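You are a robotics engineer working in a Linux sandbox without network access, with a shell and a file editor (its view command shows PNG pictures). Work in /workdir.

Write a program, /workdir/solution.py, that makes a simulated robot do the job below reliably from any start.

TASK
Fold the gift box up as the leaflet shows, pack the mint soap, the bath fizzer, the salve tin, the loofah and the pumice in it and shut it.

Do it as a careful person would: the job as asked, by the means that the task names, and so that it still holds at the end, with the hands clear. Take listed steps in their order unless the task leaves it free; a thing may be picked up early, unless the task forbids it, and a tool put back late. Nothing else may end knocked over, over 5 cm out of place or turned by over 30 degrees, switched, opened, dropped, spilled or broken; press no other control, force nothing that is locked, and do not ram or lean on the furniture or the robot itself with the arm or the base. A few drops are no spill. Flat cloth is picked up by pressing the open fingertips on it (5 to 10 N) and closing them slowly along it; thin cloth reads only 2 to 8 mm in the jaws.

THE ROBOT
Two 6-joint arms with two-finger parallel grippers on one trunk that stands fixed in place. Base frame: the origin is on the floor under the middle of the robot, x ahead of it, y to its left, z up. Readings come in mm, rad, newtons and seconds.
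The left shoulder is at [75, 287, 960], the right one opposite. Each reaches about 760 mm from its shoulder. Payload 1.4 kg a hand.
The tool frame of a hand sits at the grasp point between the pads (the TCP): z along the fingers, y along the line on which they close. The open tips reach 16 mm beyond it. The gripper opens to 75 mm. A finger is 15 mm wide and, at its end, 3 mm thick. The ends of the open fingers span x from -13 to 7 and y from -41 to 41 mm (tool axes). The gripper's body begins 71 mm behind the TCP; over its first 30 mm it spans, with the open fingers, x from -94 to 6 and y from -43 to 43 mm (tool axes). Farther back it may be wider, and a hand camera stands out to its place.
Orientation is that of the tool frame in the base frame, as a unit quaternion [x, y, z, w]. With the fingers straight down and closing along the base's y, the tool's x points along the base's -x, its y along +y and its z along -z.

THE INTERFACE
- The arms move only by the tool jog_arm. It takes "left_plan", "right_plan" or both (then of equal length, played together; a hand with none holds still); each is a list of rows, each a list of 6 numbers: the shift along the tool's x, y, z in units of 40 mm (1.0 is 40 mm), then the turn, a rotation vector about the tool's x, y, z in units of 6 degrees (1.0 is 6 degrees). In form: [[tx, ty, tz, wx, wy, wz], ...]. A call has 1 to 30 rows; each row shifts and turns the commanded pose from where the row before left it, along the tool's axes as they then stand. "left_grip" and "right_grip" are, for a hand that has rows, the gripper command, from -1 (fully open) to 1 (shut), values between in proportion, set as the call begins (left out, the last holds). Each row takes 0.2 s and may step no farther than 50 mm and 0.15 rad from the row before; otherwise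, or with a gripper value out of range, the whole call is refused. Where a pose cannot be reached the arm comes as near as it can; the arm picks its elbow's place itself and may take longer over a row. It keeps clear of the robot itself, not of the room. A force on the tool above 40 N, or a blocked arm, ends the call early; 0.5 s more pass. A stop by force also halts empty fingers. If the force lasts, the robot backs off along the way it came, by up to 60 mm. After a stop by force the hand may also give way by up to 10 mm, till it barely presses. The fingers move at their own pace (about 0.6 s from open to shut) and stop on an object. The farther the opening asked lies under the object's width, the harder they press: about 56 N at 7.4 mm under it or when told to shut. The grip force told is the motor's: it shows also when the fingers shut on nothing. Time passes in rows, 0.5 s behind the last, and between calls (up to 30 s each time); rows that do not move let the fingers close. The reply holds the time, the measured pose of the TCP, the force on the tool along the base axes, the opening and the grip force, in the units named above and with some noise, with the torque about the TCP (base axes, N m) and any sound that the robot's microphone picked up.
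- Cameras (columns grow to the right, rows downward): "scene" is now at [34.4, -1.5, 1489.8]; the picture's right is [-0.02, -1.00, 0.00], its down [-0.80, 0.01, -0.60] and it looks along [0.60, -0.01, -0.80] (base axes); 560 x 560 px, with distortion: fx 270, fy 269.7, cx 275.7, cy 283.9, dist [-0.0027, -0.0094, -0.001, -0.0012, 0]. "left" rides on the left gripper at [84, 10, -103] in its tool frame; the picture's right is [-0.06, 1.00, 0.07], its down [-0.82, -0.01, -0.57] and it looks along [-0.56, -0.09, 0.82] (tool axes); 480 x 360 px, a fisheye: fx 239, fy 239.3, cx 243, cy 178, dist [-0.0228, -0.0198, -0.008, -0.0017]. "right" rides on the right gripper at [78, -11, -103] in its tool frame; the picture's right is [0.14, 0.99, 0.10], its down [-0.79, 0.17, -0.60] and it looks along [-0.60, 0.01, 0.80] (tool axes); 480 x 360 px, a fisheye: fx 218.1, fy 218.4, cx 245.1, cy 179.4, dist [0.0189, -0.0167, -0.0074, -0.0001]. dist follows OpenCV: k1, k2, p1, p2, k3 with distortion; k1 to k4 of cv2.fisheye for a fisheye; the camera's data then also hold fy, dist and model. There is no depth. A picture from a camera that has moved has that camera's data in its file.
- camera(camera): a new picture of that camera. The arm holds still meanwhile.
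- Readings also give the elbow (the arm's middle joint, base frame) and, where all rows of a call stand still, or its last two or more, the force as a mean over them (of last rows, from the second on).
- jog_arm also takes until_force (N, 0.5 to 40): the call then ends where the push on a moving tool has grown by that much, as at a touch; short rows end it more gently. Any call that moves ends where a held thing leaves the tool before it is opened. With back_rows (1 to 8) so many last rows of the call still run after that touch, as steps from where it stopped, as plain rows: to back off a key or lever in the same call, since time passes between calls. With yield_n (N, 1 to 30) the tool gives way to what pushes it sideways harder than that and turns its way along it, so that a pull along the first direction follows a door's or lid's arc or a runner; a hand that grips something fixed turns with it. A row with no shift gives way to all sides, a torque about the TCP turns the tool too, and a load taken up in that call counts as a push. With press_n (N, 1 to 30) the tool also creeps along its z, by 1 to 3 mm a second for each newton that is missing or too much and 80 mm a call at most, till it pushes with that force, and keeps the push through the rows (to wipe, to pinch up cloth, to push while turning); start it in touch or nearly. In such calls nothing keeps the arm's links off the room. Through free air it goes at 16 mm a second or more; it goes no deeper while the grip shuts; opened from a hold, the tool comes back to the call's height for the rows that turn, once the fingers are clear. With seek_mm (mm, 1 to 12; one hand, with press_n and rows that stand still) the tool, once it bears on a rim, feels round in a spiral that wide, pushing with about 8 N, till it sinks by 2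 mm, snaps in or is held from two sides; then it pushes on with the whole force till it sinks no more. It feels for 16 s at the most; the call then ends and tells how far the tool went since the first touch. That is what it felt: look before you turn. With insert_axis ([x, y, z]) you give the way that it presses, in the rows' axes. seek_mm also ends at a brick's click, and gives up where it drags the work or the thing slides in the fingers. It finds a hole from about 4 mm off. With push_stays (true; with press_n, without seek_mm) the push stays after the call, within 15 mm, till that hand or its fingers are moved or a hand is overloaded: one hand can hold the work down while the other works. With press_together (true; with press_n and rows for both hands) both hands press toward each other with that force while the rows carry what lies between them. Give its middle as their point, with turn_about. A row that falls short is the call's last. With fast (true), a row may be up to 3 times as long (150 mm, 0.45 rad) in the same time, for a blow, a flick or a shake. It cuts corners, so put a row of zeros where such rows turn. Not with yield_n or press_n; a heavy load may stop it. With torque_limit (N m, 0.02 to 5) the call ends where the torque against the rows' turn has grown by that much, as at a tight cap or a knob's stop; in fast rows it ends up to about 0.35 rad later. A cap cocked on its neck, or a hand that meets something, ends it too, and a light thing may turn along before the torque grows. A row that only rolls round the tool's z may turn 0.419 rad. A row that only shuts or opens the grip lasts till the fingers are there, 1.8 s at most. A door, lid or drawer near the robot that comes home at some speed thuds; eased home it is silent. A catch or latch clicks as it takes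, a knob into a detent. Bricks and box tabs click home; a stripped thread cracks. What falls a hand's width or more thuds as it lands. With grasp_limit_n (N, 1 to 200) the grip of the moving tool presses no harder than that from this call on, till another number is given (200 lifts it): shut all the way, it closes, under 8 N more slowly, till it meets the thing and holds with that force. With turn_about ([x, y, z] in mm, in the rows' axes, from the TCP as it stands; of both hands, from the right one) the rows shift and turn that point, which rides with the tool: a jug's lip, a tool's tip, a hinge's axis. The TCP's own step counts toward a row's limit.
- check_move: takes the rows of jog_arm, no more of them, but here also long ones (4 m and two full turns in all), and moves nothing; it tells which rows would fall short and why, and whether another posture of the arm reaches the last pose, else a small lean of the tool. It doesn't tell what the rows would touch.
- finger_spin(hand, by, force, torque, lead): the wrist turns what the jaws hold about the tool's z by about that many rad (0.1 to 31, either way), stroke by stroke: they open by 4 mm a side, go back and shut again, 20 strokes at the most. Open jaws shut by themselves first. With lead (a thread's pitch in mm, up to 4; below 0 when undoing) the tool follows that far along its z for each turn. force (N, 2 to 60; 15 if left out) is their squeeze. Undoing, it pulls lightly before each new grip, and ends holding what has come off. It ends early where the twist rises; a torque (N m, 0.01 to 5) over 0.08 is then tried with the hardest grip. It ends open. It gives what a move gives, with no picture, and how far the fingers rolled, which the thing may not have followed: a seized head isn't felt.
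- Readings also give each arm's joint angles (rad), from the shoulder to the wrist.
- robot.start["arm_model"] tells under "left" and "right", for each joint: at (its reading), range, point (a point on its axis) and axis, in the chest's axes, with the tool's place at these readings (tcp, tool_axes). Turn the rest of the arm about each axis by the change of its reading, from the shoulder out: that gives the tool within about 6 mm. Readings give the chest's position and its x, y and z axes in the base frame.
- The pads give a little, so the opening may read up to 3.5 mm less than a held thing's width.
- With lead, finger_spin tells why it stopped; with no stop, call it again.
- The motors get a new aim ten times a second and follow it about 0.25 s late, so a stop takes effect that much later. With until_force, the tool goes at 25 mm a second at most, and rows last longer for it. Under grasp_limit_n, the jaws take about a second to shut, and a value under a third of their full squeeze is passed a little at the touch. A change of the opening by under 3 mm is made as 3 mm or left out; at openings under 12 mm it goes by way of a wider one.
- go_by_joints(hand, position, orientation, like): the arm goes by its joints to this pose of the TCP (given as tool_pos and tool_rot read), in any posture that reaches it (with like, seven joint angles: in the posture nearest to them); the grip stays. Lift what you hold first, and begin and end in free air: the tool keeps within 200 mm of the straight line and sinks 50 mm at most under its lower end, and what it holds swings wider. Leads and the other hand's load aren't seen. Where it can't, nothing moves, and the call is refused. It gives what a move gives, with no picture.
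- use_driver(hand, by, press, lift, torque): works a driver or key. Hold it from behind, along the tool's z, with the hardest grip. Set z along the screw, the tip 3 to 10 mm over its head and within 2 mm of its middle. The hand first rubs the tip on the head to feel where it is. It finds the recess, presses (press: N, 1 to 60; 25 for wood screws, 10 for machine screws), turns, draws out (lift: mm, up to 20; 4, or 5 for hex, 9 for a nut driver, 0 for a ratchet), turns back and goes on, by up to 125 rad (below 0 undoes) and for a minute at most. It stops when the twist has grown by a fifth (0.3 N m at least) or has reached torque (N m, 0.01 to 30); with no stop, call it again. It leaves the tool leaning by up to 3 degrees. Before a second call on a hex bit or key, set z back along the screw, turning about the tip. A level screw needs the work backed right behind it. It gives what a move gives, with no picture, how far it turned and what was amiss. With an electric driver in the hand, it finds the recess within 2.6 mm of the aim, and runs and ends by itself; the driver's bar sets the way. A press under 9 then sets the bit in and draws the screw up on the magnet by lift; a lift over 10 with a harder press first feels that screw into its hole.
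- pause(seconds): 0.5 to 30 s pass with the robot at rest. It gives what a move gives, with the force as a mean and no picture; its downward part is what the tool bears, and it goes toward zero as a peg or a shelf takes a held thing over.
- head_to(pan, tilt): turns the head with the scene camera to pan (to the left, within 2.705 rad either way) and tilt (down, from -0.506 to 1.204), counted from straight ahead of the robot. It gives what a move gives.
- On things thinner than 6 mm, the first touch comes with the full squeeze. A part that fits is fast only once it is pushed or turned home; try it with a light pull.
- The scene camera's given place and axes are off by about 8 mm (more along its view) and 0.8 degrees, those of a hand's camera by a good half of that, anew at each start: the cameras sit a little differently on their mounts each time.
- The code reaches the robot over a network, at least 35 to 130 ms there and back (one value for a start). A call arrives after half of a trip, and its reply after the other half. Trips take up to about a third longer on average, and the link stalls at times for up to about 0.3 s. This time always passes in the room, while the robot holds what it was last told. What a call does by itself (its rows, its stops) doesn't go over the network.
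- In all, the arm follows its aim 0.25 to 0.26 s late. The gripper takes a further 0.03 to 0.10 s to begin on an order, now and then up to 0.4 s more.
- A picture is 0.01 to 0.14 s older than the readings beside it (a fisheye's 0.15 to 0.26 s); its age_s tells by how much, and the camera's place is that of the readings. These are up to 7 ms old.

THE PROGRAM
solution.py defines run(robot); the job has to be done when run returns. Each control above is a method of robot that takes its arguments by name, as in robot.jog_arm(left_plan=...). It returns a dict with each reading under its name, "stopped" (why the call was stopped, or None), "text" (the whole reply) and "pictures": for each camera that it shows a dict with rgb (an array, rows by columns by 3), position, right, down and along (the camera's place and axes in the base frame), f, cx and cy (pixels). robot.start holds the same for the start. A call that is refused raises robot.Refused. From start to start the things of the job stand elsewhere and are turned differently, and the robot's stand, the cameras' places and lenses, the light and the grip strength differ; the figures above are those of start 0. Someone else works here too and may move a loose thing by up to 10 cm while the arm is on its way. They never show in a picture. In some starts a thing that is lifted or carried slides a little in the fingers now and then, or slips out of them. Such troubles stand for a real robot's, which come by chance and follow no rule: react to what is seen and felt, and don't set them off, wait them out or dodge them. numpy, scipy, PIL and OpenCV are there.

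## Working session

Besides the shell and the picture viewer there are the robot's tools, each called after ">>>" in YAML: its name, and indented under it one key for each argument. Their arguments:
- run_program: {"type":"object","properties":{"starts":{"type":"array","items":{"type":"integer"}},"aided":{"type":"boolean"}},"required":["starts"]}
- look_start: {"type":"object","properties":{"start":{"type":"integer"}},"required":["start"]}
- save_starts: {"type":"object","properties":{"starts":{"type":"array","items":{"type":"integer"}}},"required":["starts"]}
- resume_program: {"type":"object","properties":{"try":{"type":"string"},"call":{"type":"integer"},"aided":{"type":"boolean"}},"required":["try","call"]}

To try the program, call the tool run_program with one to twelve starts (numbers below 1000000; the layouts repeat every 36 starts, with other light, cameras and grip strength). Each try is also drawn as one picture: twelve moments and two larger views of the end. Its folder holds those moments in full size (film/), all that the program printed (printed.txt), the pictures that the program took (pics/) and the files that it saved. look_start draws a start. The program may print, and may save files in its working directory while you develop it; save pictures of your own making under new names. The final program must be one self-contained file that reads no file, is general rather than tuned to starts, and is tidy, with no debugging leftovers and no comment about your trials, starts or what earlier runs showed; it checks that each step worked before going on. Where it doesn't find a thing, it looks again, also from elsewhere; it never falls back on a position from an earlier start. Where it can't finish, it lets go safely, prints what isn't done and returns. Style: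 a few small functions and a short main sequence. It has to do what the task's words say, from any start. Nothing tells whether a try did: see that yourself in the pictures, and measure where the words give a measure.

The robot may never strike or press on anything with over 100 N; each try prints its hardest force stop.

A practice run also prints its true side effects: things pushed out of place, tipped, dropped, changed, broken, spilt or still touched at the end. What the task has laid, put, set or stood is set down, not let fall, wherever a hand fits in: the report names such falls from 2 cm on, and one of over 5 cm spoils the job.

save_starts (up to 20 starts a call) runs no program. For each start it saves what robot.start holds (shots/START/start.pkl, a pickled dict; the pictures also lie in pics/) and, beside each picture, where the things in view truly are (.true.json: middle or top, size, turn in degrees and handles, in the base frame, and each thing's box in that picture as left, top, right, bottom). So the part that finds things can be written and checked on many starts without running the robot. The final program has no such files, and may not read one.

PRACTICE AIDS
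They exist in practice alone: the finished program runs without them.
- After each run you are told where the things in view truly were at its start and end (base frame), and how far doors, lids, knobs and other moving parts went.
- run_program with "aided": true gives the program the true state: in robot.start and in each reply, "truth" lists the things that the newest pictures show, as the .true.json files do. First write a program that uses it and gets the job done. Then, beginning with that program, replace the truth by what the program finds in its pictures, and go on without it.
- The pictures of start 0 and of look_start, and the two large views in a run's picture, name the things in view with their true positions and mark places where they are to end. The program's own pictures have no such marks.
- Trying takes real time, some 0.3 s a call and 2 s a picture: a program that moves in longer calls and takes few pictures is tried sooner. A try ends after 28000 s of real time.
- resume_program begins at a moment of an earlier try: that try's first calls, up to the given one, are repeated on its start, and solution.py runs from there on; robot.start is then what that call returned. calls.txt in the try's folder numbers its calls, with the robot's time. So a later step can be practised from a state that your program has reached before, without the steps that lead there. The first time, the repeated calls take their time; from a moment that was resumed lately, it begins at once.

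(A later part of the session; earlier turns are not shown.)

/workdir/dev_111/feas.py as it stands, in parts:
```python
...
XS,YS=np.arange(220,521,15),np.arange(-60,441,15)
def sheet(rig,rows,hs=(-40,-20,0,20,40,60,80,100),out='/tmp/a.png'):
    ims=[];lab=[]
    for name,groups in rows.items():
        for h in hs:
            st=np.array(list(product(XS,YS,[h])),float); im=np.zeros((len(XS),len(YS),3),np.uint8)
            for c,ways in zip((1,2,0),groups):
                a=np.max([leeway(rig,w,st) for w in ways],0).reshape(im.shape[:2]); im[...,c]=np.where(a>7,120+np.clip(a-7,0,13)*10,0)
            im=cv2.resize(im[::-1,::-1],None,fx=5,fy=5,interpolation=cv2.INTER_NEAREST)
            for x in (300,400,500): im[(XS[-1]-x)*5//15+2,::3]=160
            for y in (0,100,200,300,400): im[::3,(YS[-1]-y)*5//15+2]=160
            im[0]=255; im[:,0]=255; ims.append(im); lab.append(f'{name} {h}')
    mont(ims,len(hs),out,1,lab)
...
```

>>> run_program:
  starts: [48,49,50,51,54,55]

```text
start 48: the program ran to its end; ended at 1349 s after 870 calls; force stops 0; side effects: none; picture: runs/111_start48/film.png
truly, at the start (base frame, mm): gift box middle [352.0, 302.0, 738.0], turned -73.0 degrees; mint soap middle [526.0, -102.0, 756.0], turned 114.0 degrees; gift box inside top [354.0, 303.0, 739.0], turned -73.0 degrees; bath fizzer middle [415.0, -40.0, 757.0], turned -35.0 degrees; salve tin middle [526.0, -19.0, 756.0], turned 58.0 degrees; loofah middle [441.0, -135.0, 757.0]; pumice middle [444.0, 55.0, 756.0], turned -32.0 degrees; gift box right front ear middle [289.0, 157.0, 738.0], turned to -0.0 degrees (shut 90.0, open 0.0); gift box right side middle [387.0, 186.0, 738.0], turned to 0.0 degrees (shut 90.0, open 0.0); gift box front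 wall middle [255.0, 273.0, 738.0], turned to -0.0 degrees (shut 90.0, open 0.0); gift box wall top middle [229.0, 265.0, 738.0], turned to -0.0 degrees (shut 90.0, open 0.0); gift box inner wall middle [202.0, 257.0, 738.0], turned to -0.0 degrees (shut 90.0, open 0.0); gift box right back ear middle [484.0, 216.0, 738.0], turned to 0.0 degrees (shut 90.0, open 0.0); gift box back wall middle [449.0, 332.0, 738.0], turned to -0.0 degrees (shut 90.0, open 0.0); treats board middle [475.0, -43.0, 741.0], turned -171.0 degrees; gift box left front ear middle [219.0, 388.0, 738.0], turned to -0.0 degrees (shut 90.0, open 0.0)
truly, at the end (base frame, mm): gift box middle [352.0, 206.0, 738.0], turned -1.0 degrees; mint soap middle [410.0, 189.0, 751.0], turned 161.0 degrees; gift box inside top [352.0, 208.0, 739.0], turned -1.0 degrees; bath fizzer middle [398.0, 255.0, 751.0], turned -139.0 degrees; salve tin middle [356.0, 232.0, 750.0], turned 165.0 degrees; loofah middle [313.0, 183.0, 752.0]; pumice middle [299.0, 245.0, 750.0], turned -62.0 degrees; gift box left back ear middle [284.0, 280.0, 763.0], turned to 89.5 degrees (shut 90.0, open 0.0); gift box back wall middle [353.0, 283.0, 763.0], turned to 87.6 degrees (shut 90.0, open 0.0); gift box right back ear middle [422.0, 279.0, 762.0], turned to 89.5 degrees (shut 90.0, open 0.0); gift box left lid wing middle [261.0, 211.0, 766.0], turned to 92.4 degrees (shut 90.0, open 0.0); gift box lid middle [352.0, 213.0, 784.0], turned to 94.4 degrees (shut 90.0, open 0.0); gift box left side middle [256.0, 207.0, 763.0], turned to 89.7 degrees (shut 90.0, open 0.0); gift box right lid wing middle [443.0, 210.0, 766.0], turned to 92.7 degrees (shut 90.0, open 0.0); gift box right side middle [448.0, 205.0, 763.0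], turned to 90.6 degrees (shut 90.0, open 0.0)
truly, parts that move: gift box right front ear turns from 90 (shut) to 0 (open) degrees: -0 at the start, -29.9 to 151.4 on the way, 89.6 at the end; gift box right side turns from 90 (shut) to 0 (open) degrees: 0 at the start, 0 to 148.7 on the way, 90.6 at the end; gift box front wall turns from 90 (shut) to 0 (open) degrees: -0 at the start, -0 to 90.8 on the way, 89.4 at the end; gift box wall top turns from 90 (shut) to 0 (open) degrees: -0 at the start, -0 to 98.1 on the way, 93.7 at the end; gift box inner wall turns from 90 (shut) to 0 (open) degrees: -0 at the start, -0 to 109.5 on the way, 85.5 at the end; gift box right back ear turns from 90 (shut) to 0 (open) degrees: 0 at the start, -30.4 to 171.4 on the way, 89.5 at the end; gift box back wall turns from 90 (shut) to 0 (open) degrees: -0 at the start, -1.3 to 87.8 on the way, 87.6 at the end; gift box left front ear turns from 90 (shut) to 0 (open) degrees: -0 at the start, -27.8 to 142.9 on the way, 89.6 at the end

start 49: the program ran to its end; ended at 1259 s after 845 calls; force stops 0; side effects: none; picture: runs/111_start49/film.png
truly, at the start (base frame, mm): gift box middle [472.0, 255.0, 749.0], turned -80.0 degrees; mint soap middle [570.0, -103.0, 767.0], turned 77.0 degrees; gift box inside top [473.0, 255.0, 750.0], turned -80.0 degrees; bath fizzer middle [488.0, -118.0, 769.0], turned 86.0 degrees; salve tin middle [559.0, -29.0, 766.0], turned 146.0 degrees; loofah middle [468.0, -34.0, 768.0]; pumice middle [498.0, 41.0, 767.0], turned -108.0 degrees; gift box inner wall middle [318.0, 226.0, 749.0], turned to -0.0 degrees (shut 90.0, open 0.0); gift box wall top middle [345.0, 231.0, 749.0], turned to -0.0 degrees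 (shut 90.0, open 0.0); gift box front wall middle [372.0, 236.0, 749.0], turned to -0.0 degrees (shut 90.0, open 0.0); gift box right front ear middle [393.0, 117.0, 749.0], turned to -0.0 degrees (shut 90.0, open 0.0); gift box left front ear middle [349.0, 355.0, 749.0], turned to -0.0 degrees (shut 90.0, open 0.0); gift box right side middle [493.0, 136.0, 749.0], turned to 0.0 degrees (shut 90.0, open 0.0); gift box left side middle [450.0, 374.0, 749.0], turned to 0.0 degrees (shut 90.0, open 0.0); gift box back wall middle [571.0, 273.0, 749.0], turned to -0.0 degrees (shut 90.0, open 0.0); gift box right back ear middle [592.0, 154.0, 749.0], turned to 0.0 degrees (shut 90.0, open 0.0)
truly, at the end (base frame, mm): gift box middle [388.0, 166.0, 749.0], turned 12.0 degrees; mint soap middle [448.0, 152.0, 761.0], turned -26.0 degrees; gift box inside top [388.0, 168.0, 750.0], turned 12.0 degrees; bath fizzer middle [411.0, 217.0, 762.0], turned 38.0 degrees; salve tin middle [393.0, 156.0, 760.0], turned 158.0 degrees; loofah middle [334.0, 199.0, 762.0]; pumice middle [345.0, 124.0, 760.0], turned -137.0 degrees; gift box left back ear middle [305.0, 223.0, 773.0], turned to 89.4 degrees (shut 90.0, open 0.0); gift box back wall middle [372.0, 242.0, 773.0], turned to 87.5 degrees (shut 90.0, open 0.0); gift box right back ear middle [440.0, 252.0, 773.0], turned to 89.5 degrees (shut 90.0, open 0.0); gift box lid middle [387.0, 173.0, 797.0], turned to 93.1 degrees (shut 90.0, open 0.0); gift box left lid wing middle [298.0, 151.0, 778.0], turned to 92.5 degrees (shut 90.0, open 0.0)
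truly, parts that move: gift box inner wall turns from 90 (shut) to 0 (open) degrees: -0 at the start, -0 to 108.1 on the way, 96.4 at the end; gift box wall top turns from 90 (shut) to 0 (open) degrees: -0 at the start, -0.2 to 97.9 on the way, 82.7 at the end; gift box front wall turns from 90 (shut) to 0 (open) degrees: -0 at the start, -0 to 90.5 on the way, 89.5 at the end; gift box right front ear turns from 90 (shut) to 0 (open) degrees: -0 at the start, -27.8 to 153.3 on the way, 89.6 at the end; gift box left front ear turns from 90 (shut) to 0 (open) degrees: -0 at the start, -27 to 155.3 on the way, 89.6 at the end; gift box right side turns from 90 (shut) to 0 (open) degrees: 0 at the start, 0 to 148 on the way, 90.5 at the end; gift box left side turns from 90 (shut) to 0 (open) degrees: 0 at the start, 0 to 147.4 on the way, 89.7 at the end; gift box back wall turns from 90 (shut) to 0 (open) degrees: -0 at the start, -1.2 to 88.5 on the way, 87.5 at the end

start 50: the program ran to its end; ended at 1349 s after 835 calls; force stops 0; side effects: none; picture: runs/111_start50/film.png
truly, at the start (base frame, mm): gift box middle [448.0, 93.0, 742.0], turned -102.0 degrees; mint soap middle [311.0, -315.0, 760.0], turned 122.0 degrees; gift box inside top [450.0, 93.0, 744.0], turned -102.0 degrees; bath fizzer middle [267.0, -259.0, 761.0], turned -169.0 degrees; salve tin middle [352.0, -253.0, 760.0], turned -32.0 degrees; loofah middle [316.0, -189.0, 762.0]; pumice middle [378.0, -155.0, 760.0], turned -165.0 degrees; gift box right front ear middle [323.0, -4.0, 742.0], turned to -0.0 degrees (shut 90.0, open 0.0); treats board middle [339.0, -226.0, 745.0], turned 135.0 degrees; gift box inner wall middle [295.0, 126.0, 742.0], turned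 to -0.0 degrees (shut 90.0, open 0.0); gift box wall top middle [322.0, 120.0, 742.0], turned to -0.0 degrees (shut 90.0, open 0.0); gift box front wall middle [349.0, 115.0, 742.0], turned to -0.0 degrees (shut 90.0, open 0.0); gift box right side middle [423.0, -25.0, 742.0], turned to 0.0 degrees (shut 90.0, open 0.0); gift box left front ear middle [374.0, 233.0, 742.0], turned to -0.0 degrees (shut 90.0, open 0.0); gift box right back ear middle [521.0, -46.0, 742.0], turned to 0.0 degrees (shut 90.0, open 0.0); gift box back wall middle [547.0, 72.0, 742.0], turned to -0.0 degrees (shut 90.0, open 0.0)
truly, at the end (base frame, mm): gift box middle [352.0, 77.0, 742.0], turned -10.0 degrees; mint soap middle [296.0, 57.0, 754.0], turned -159.0 degrees; gift box inside top [352.0, 79.0, 744.0], turned -10.0 degrees; bath fizzer middle [345.0, 47.0, 756.0], turned 107.0 degrees; salve tin middle [376.0, 104.0, 754.0], turned -87.0 degrees; loofah middle [320.0, 102.0, 757.0]; treats board middle [339.0, -226.0, 745.0], turned 135.0 degrees; gift box left back ear middle [297.0, 162.0, 767.0], turned to 89.4 degrees (shut 90.0, open 0.0)
truly, parts that move: gift box right front ear turns from 90 (shut) to 0 (open) degrees: -0 at the start, -28.6 to 151.3 on the way, 89.6 at the end; gift box inner wall turns from 90 (shut) to 0 (open) degrees: -0 at the start, -0 to 108.4 on the way, 96.7 at the end; gift box wall top turns from 90 (shut) to 0 (open) degrees: -0 at the start, -0 to 98 on the way, 82.4 at the end; gift box front wall turns from 90 (shut) to 0 (open) degrees: -0 at the start, -0 to 90.5 on the way, 89.5 at the end; gift box right side turns from 90 (shut) to 0 (open) degrees: 0 at the start, 0 to 148.4 on the way, 90.9 at the end; gift box left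 front ear turns from 90 (shut) to 0 (open) degrees: -0 at the start, -31.8 to 140.2 on the way, 89.6 at the end; gift box right back ear turns from 90 (shut) to 0 (open) degrees: 0 at the start, -29.2 to 156.9 on the way, 87.8 at the end; gift box back wall turns from 90 (shut) to 0 (open) degrees: -0 at the start, -1.3 to 52.7 on the way, 20.4 at the end

start 51: the program ran to its end; ended at 1255 s after 811 calls; force stops 1, the hardest at 40 N; side effects: none; picture: runs/111_start51/film.png
truly, at the start (base frame, mm): gift box middle [350.0, -25.0, 741.0], turned -103.0 degrees; mint soap middle [383.0, -269.0, 760.0], turned 130.0 degrees; gift box inside top [352.0, -26.0, 743.0], turned -103.0 degrees; bath fizzer middle [447.0, -273.0, 761.0], turned 40.0 degrees; salve tin middle [464.0, -338.0, 760.0], turned 5.0 degrees; loofah middle [353.0, -350.0, 762.0]; pumice middle [401.0, -404.0, 761.0], turned 56.0 degrees; gift box front wall middle [252.0, -2.0, 741.0], turned to -0.0 degrees (shut 90.0, open 0.0); gift box wall top middle [225.0, 5.0, 741.0], turned to -0.0 degrees (shut 90.0, open 0.0); gift box inner wall middle [198.0, 11.0, 741.0], turned to -0.0 degrees (shut 90.0, open 0.0); gift box right front ear middle [223.0, -119.0, 741.0], turned to -0.0 degrees (shut 90.0, open 0.0); gift box right side middle [322.0, -143.0, 741.0], turned to 0.0 degrees (shut 90.0, open 0.0); treats board middle [403.0, -342.0, 745.0], turned -15.0 degrees; gift box left front ear middle [279.0, 116.0, 741.0], turned to -0.0 degrees (shut 90.0, open 0.0); gift box left side middle [378.0, 93.0, 741.0], turned to 0.0 degrees (shut 90.0, open 0.0); gift box back wall middle [449.0, -49.0, 741.0], turned to -0.0 degrees (shut 90.0, open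 0.0)
truly, at the end (base frame, mm): gift box middle [352.0, 90.0, 741.0], turned -11.0 degrees; mint soap middle [405.0, 53.0, 753.0], turned 140.0 degrees; gift box inside top [353.0, 92.0, 743.0], turned -11.0 degrees; bath fizzer middle [314.0, 122.0, 754.0], turned 118.0 degrees; salve tin middle [353.0, 60.0, 753.0], turned 159.0 degrees; treats board middle [403.0, -342.0, 745.0], turned -15.0 degrees; gift box left back ear middle [300.0, 176.0, 765.0], turned to 89.5 degrees (shut 90.0, open 0.0); gift box back wall middle [367.0, 166.0, 766.0], turned to 87.5 degrees (shut 90.0, open 0.0)
truly, parts that move: gift box front wall turns from 90 (shut) to 0 (open) degrees: -0 at the start, -0 to 90.6 on the way, 89.4 at the end; gift box wall top turns from 90 (shut) to 0 (open) degrees: -0 at the start, -0 to 97.2 on the way, 92.4 at the end; gift box inner wall turns from 90 (shut) to 0 (open) degrees: -0 at the start, -0 to 109.3 on the way, 86.8 at the end; gift box right front ear turns from 90 (shut) to 0 (open) degrees: -0 at the start, -27.8 to 152 on the way, 89.6 at the end; gift box right side turns from 90 (shut) to 0 (open) degrees: 0 at the start, 0 to 147.9 on the way, 91.3 at the end; gift box left front ear turns from 90 (shut) to 0 (open) degrees: -0 at the start, -28.1 to 148.4 on the way, 89.6 at the end; gift box left side turns from 90 (shut) to 0 (open) degrees: 0 at the start, 0 to 148.3 on the way, 91.3 at the end; gift box back wall turns from 90 (shut) to 0 (open) degrees: -0 at the start, -1.3 to 88 on the way, 87.5 at the end

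start 54: the program ran to its end; ended at 1356 s after 892 calls; force stops 1, the hardest at 40 N; side effects: none; picture: runs/111_start54/film.png
truly, at the start (base frame, mm): gift box middle [401.0, 311.0, 748.0], turned -125.0 degrees; mint soap middle [336.0, -1.0, 765.0], turned -83.0 degrees; gift box inside top [402.0, 311.0, 749.0], turned -125.0 degrees; bath fizzer middle [389.0, 20.0, 767.0], turned -86.0 degrees; salve tin middle [357.0, -60.0, 765.0], turned 70.0 degrees; loofah middle [443.0, -18.0, 768.0]; pumice middle [410.0, -130.0, 766.0], turned 82.0 degrees; gift box right side middle [331.0, 212.0, 748.0], turned to 0.0 degrees (shut 90.0, open 0.0); gift box right front ear middle [247.0, 271.0, 748.0], turned to -0.0 degrees (shut 90.0, open 0.0); gift box right back ear middle [414.0, 155.0, 748.0], turned to 0.0 degrees (shut 90.0, open 0.0); gift box front wall middle [317.0, 369.0, 748.0], turned to -0.0 degrees (shut 90.0, open 0.0); gift box wall top middle [295.0, 385.0, 748.0], turned to -0.0 degrees (shut 90.0, open 0.0); gift box back wall middle [484.0, 254.0, 748.0], turned to -0.0 degrees (shut 90.0, open 0.0); gift box inner wall middle [272.0, 401.0, 748.0], turned to -0.0 degrees (shut 90.0, open 0.0); gift box right lid wing middle [502.0, 106.0, 748.0], turned to 0.0 degrees (shut 90.0, open 0.0); gift box left side middle [470.0, 411.0, 748.0], turned to 0.0 degrees (shut 90.0, open 0.0)
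truly, at the end (base frame, mm): gift box middle [336.0, 202.0, 748.0], turned -2.0 degrees; mint soap middle [285.0, 170.0, 759.0], turned 25.0 degrees; gift box inside top [336.0, 203.0, 749.0], turned -2.0 degrees; bath fizzer middle [289.0, 242.0, 761.0], turned -145.0 degrees; salve tin middle [388.0, 249.0, 759.0], turned -35.0 degrees; loofah middle [326.0, 203.0, 762.0]; pumice middle [384.0, 171.0, 760.0], turned 151.0 degrees; gift box left back ear middle [269.0, 277.0, 772.0], turned to 89.4 degrees (shut 90.0, open 0.0); gift box back wall middle [338.0, 279.0, 772.0], turned to 87.4 degrees (shut 90.0, open 0.0); gift box right back ear middle [407.0, 273.0, 772.0], turned to 89.5 degrees (shut 90.0, open 0.0); gift box left lid wing middle [245.0, 209.0, 777.0], turned to 92.4 degrees (shut 90.0, open 0.0); gift box lid middle [336.0, 209.0, 796.0], turned to 93.0 degrees (shut 90.0, open 0.0); gift box left side middle [240.0, 204.0, 772.0], turned to 90.1 degrees (shut 90.0, open 0.0); gift box right lid wing middle [427.0, 203.0, 777.0], turned to 92.6 degrees (shut 90.0, open 0.0); gift box right side middle [432.0, 199.0, 772.0], turned to 90.8 degrees (shut 90.0, open 0.0)
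truly, parts that move: gift box right side turns from 90 (shut) to 0 (open) degrees: 0 at the start, 0 to 148.3 on the way, 90.8 at the end; gift box right front ear turns from 90 (shut) to 0 (open) degrees: -0 at the start, -28.2 to 155.8 on the way, 89.6 at the end; gift box right back ear turns from 90 (shut) to 0 (open) degrees: 0 at the start, -28.8 to 166 on the way, 89.5 at the end; gift box front wall turns from 90 (shut) to 0 (open) degrees: -0 at the start, -0.6 to 90.6 on the way, 89.5 at the end; gift box wall top turns from 90 (shut) to 0 (open) degrees: -0 at the start, -0.2 to 97.6 on the way, 83.4 at the end; gift box back wall turns from 90 (shut) to 0 (open) degrees: -0 at the start, -1.3 to 87.4 on the way, 87.4 at the end; gift box inner wall turns from 90 (shut) to 0 (open) degrees: -0 at the start, -0.1 to 109.3 on the way, 95.7 at the end; gift box right lid wing turns from 90 (shut) to 0 (open) degrees: 0 at the start, 0 to 155.8 on the way, 92.6 at the end

start 55: the program ran to its end; ended at 1284 s after 814 calls; force stops 0; side effects: none; picture: runs/111_start55/film.png
truly, at the start (base frame, mm): gift box middle [388.0, 107.0, 740.0], turned -82.0 degrees; mint soap middle [375.0, -126.0, 757.0], turned 70.0 degrees; gift box inside top [390.0, 108.0, 742.0], turned -82.0 degrees; bath fizzer middle [414.0, -217.0, 758.0], turned 163.0 degrees; salve tin middle [453.0, -112.0, 757.0], turned 141.0 degrees; loofah middle [473.0, -195.0, 759.0]; pumice middle [452.0, -270.0, 758.0], turned -110.0 degrees; gift box wall top middle [260.0, 89.0, 740.0], turned to -0.0 degrees (shut 90.0, open 0.0); gift box front wall middle [288.0, 93.0, 740.0], turned to -0.0 degrees (shut 90.0, open 0.0); gift box inner wall middle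 [233.0, 85.0, 740.0], turned to -0.0 degrees (shut 90.0, open 0.0); gift box right front ear middle [304.0, -27.0, 740.0], turned to -0.0 degrees (shut 90.0, open 0.0); gift box right side middle [406.0, -13.0, 740.0], turned to 0.0 degrees (shut 90.0, open 0.0); treats board middle [440.0, -213.0, 743.0], turned 11.0 degrees; gift box left front ear middle [270.0, 213.0, 740.0], turned to -0.0 degrees (shut 90.0, open 0.0); gift box left side middle [371.0, 227.0, 740.0], turned to 0.0 degrees (shut 90.0, open 0.0); gift box back wall middle [488.0, 122.0, 740.0], turned to -0.0 degrees (shut 90.0, open 0.0)
truly, at the end (base frame, mm): gift box middle [360.0, 84.0, 740.0], turned -12.0 degrees; mint soap middle [300.0, 67.0, 752.0], turned 16.0 degrees; gift box inside top [360.0, 86.0, 742.0], turned -12.0 degrees; bath fizzer middle [379.0, 115.0, 753.0], turned 108.0 degrees; salve tin middle [352.0, 66.0, 752.0], turned 132.0 degrees; loofah middle [314.0, 130.0, 753.0]; pumice middle [402.0, 50.0, 752.0], turned 139.0 degrees; treats board middle [440.0, -213.0, 743.0], turned 11.0 degrees; gift box left back ear middle [308.0, 171.0, 765.0], turned to 89.4 degrees (shut 90.0, open 0.0)
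truly, parts that move: gift box wall top turns from 90 (shut) to 0 (open) degrees: -0 at the start, -0.2 to 97.4 on the way, 83.7 at the end; gift box front wall turns from 90 (shut) to 0 (open) degrees: -0 at the start, -0.7 to 90.6 on the way, 89.4 at the end; gift box inner wall turns from 90 (shut) to 0 (open) degrees: -0 at the start, -0 to 109.1 on the way, 95.4 at the end; gift box right front ear turns from 90 (shut) to 0 (open) degrees: -0 at the start, -27.8 to 159.6 on the way, 89.6 at the end; gift box right side turns from 90 (shut) to 0 (open) degrees: 0 at the start, 0 to 147.7 on the way, 90.6 at the end; gift box left front ear turns from 90 (shut) to 0 (open) degrees: -0 at the start, -33.7 to 155.5 on the way, 89.6 at the end; gift box left side turns from 90 (shut) to 0 (open) degrees: 0 at the start, 0 to 149.5 on the way, 89.7 at the end; gift box back wall turns from 90 (shut) to 0 (open) degrees: -0 at the start, -1.4 to 87.8 on the way, 87.8 at the end
```

```bash
cd /workdir && for d in runs/111_*; do echo $d; cat $d/printed.txt; done; ls runs/111_start50 runs/111_start50/pics | tail -60; tail -50 runs/111_start50/calls.txt | cut -c1-150
```

```text
runs/111_start48
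runs/111_start49
runs/111_start50
runs/111_start51
runs/111_start54
runs/111_start55
696_scene.json
696_scene.png
698_scene.json
698_scene.png
702_right.json
702_right.png
706_right.json
706_right.png
715_right.json
715_right.png
724_right.json
724_right.png
727_scene.json
727_scene.png
731_right.json
731_right.png
735_right.json
735_right.png
744_right.json
744_right.png
753_right.json
753_right.png
756_scene.json
756_scene.png
760_left.json
760_left.png
765_right.json
765_right.png
774_right.json
774_right.png
783_right.json
783_right.png
786_scene.json
786_scene.png
790_right.json
790_right.png
794_right.json
794_right.png
803_right.json
803_right.png
812_right.json
812_right.png
815_scene.json
815_scene.png
819_right.json
819_right.png
823_right.json
823_right.png
832_right.json
832_right.png
844_right.json
844_right.png
847_scene.json
847_scene.png
851_right.json
851_right.png
873_right.json
873_right.png
877_scene.json
877_scene.png
786 1266.2 s jog_arm
787 1267.0 s jog_arm
788 1270.6 s jog_arm
789 1271.8 s pause
790 1271.9 s camera
791 1273.1 s jog_arm
792 1273.9 s jog_arm
793 1274.7 s jog_arm
794 1275.5 s jog_arm
795 1276.4 s jog_arm
796 1277.6 s jog_arm
797 1278.4 s jog_arm
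798 1279.8 s jog_arm
799 1283.9 s jog_arm
800 1284.7 s jog_arm
801 1285.8 s pause
802 1285.9 s camera
803 1289.9 s jog_arm
804 1291.0 s pause
805 1291.1 s camera
806 1295.7 s jog_arm
807 1296.5 s go_by_joints
808 1297.7 s pause
809 1297.8 s camera
810 1299.3 s jog_arm
811 1300.1 s jog_arm
812 1301.1 s jog_arm
813 1302.5 s jog_arm
814 1304.9 s jog_arm
815 1305.7 s go_by_joints
816 1307.1 s jog_arm
817 1310.8 s jog_arm
818 1313.0 s jog_arm
819 1315.2 s jog_arm
820 1316.2 s jog_arm
821 1317.7 s jog_arm
822 1319.3 s jog_arm
823 1320.7 s jog_arm
824 1322.5 s jog_arm
825 1324.2 s jog_arm
826 1325.4 s jog_arm
827 1327.4 s jog_arm
828 1338.0 s pause
829 1340.0 s jog_arm
830 1341.2 s pause
831 1341.3 s camera
832 1344.3 s jog_arm
833 1347.3 s jog_arm
834 1348.5 s pause
835 1348.6 s camera
```

View /workdir/runs/111_start50/film.png

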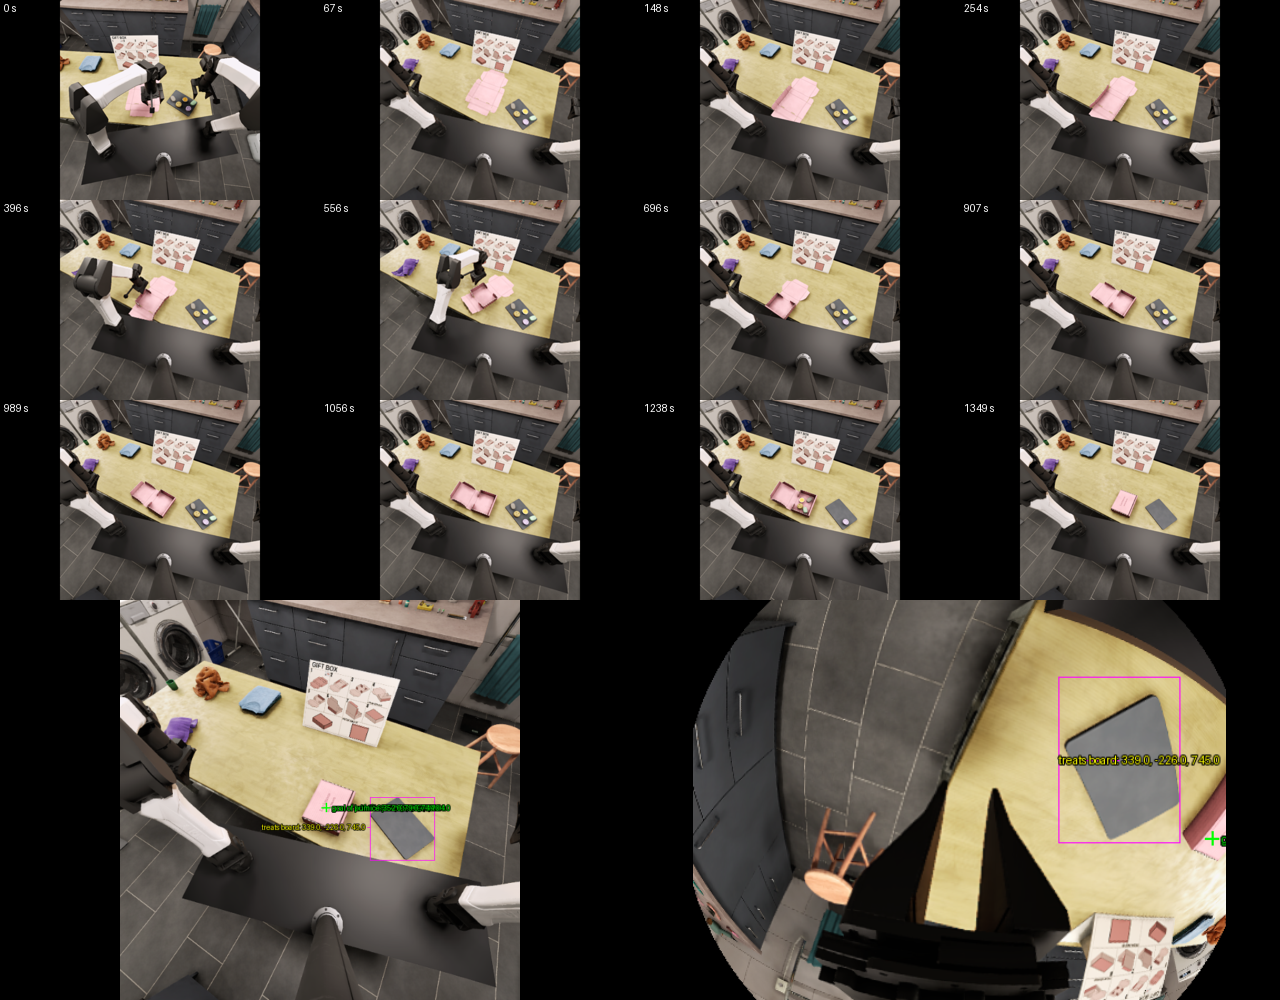

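```bash
cd /workdir && cat > dev/E <<'E'
#!/usr/bin/env python3
# end views of runs: last packed picture, scene after packing, last hand picture, last scene
import sys,glob,cv2,numpy as np,json
rows=[]
for a in sys.argv[1:]:
  for d in sorted(glob.glob(f'/workdir/runs/{a.split("_")[0]}_start{a.split("_")[1] if "_" in a else "*"}')):
    P=sorted(glob.glob(d+'/pics/*.png'),key=lambda f:int(f.split('/')[-1].split('_')[0]))
    S=[i for i,f in enumerate(P) if 'scene' in f]
    def crop(f,ref):
        im=cv2.imread(f)
        if 'scene' in f:
            r=cv2.imread(ref).astype(int); m=cv2.blur(((r[...,2]-r[...,1]>12)&(r[...,0]>=r[...,1]-6)&(r[...,2]>170)).astype(np.float32),(45,45)); m[:200]=0; y,x=np.unravel_index(m.argmax(),m.shape); x=min(max(x,90),470)
            im=im[y-60:y+60,x-80:x+80]
        return cv2.resize(im,(320,240),interpolation=cv2.INTER_CUBIC)
    r=np.hstack([crop(f,P[-1]) for f in (P[S[-2]-1],P[S[-2]],P[-2],P[-1])]); cv2.putText(r,d.split('start')[-1],(4,22),0,0.8,(0,255,0),2); rows.append(r)
cv2.imwrite('/tmp/a.png',np.vstack(rows))
E
chmod +x dev/E; dev/E 111
```

```text
(no output)
```

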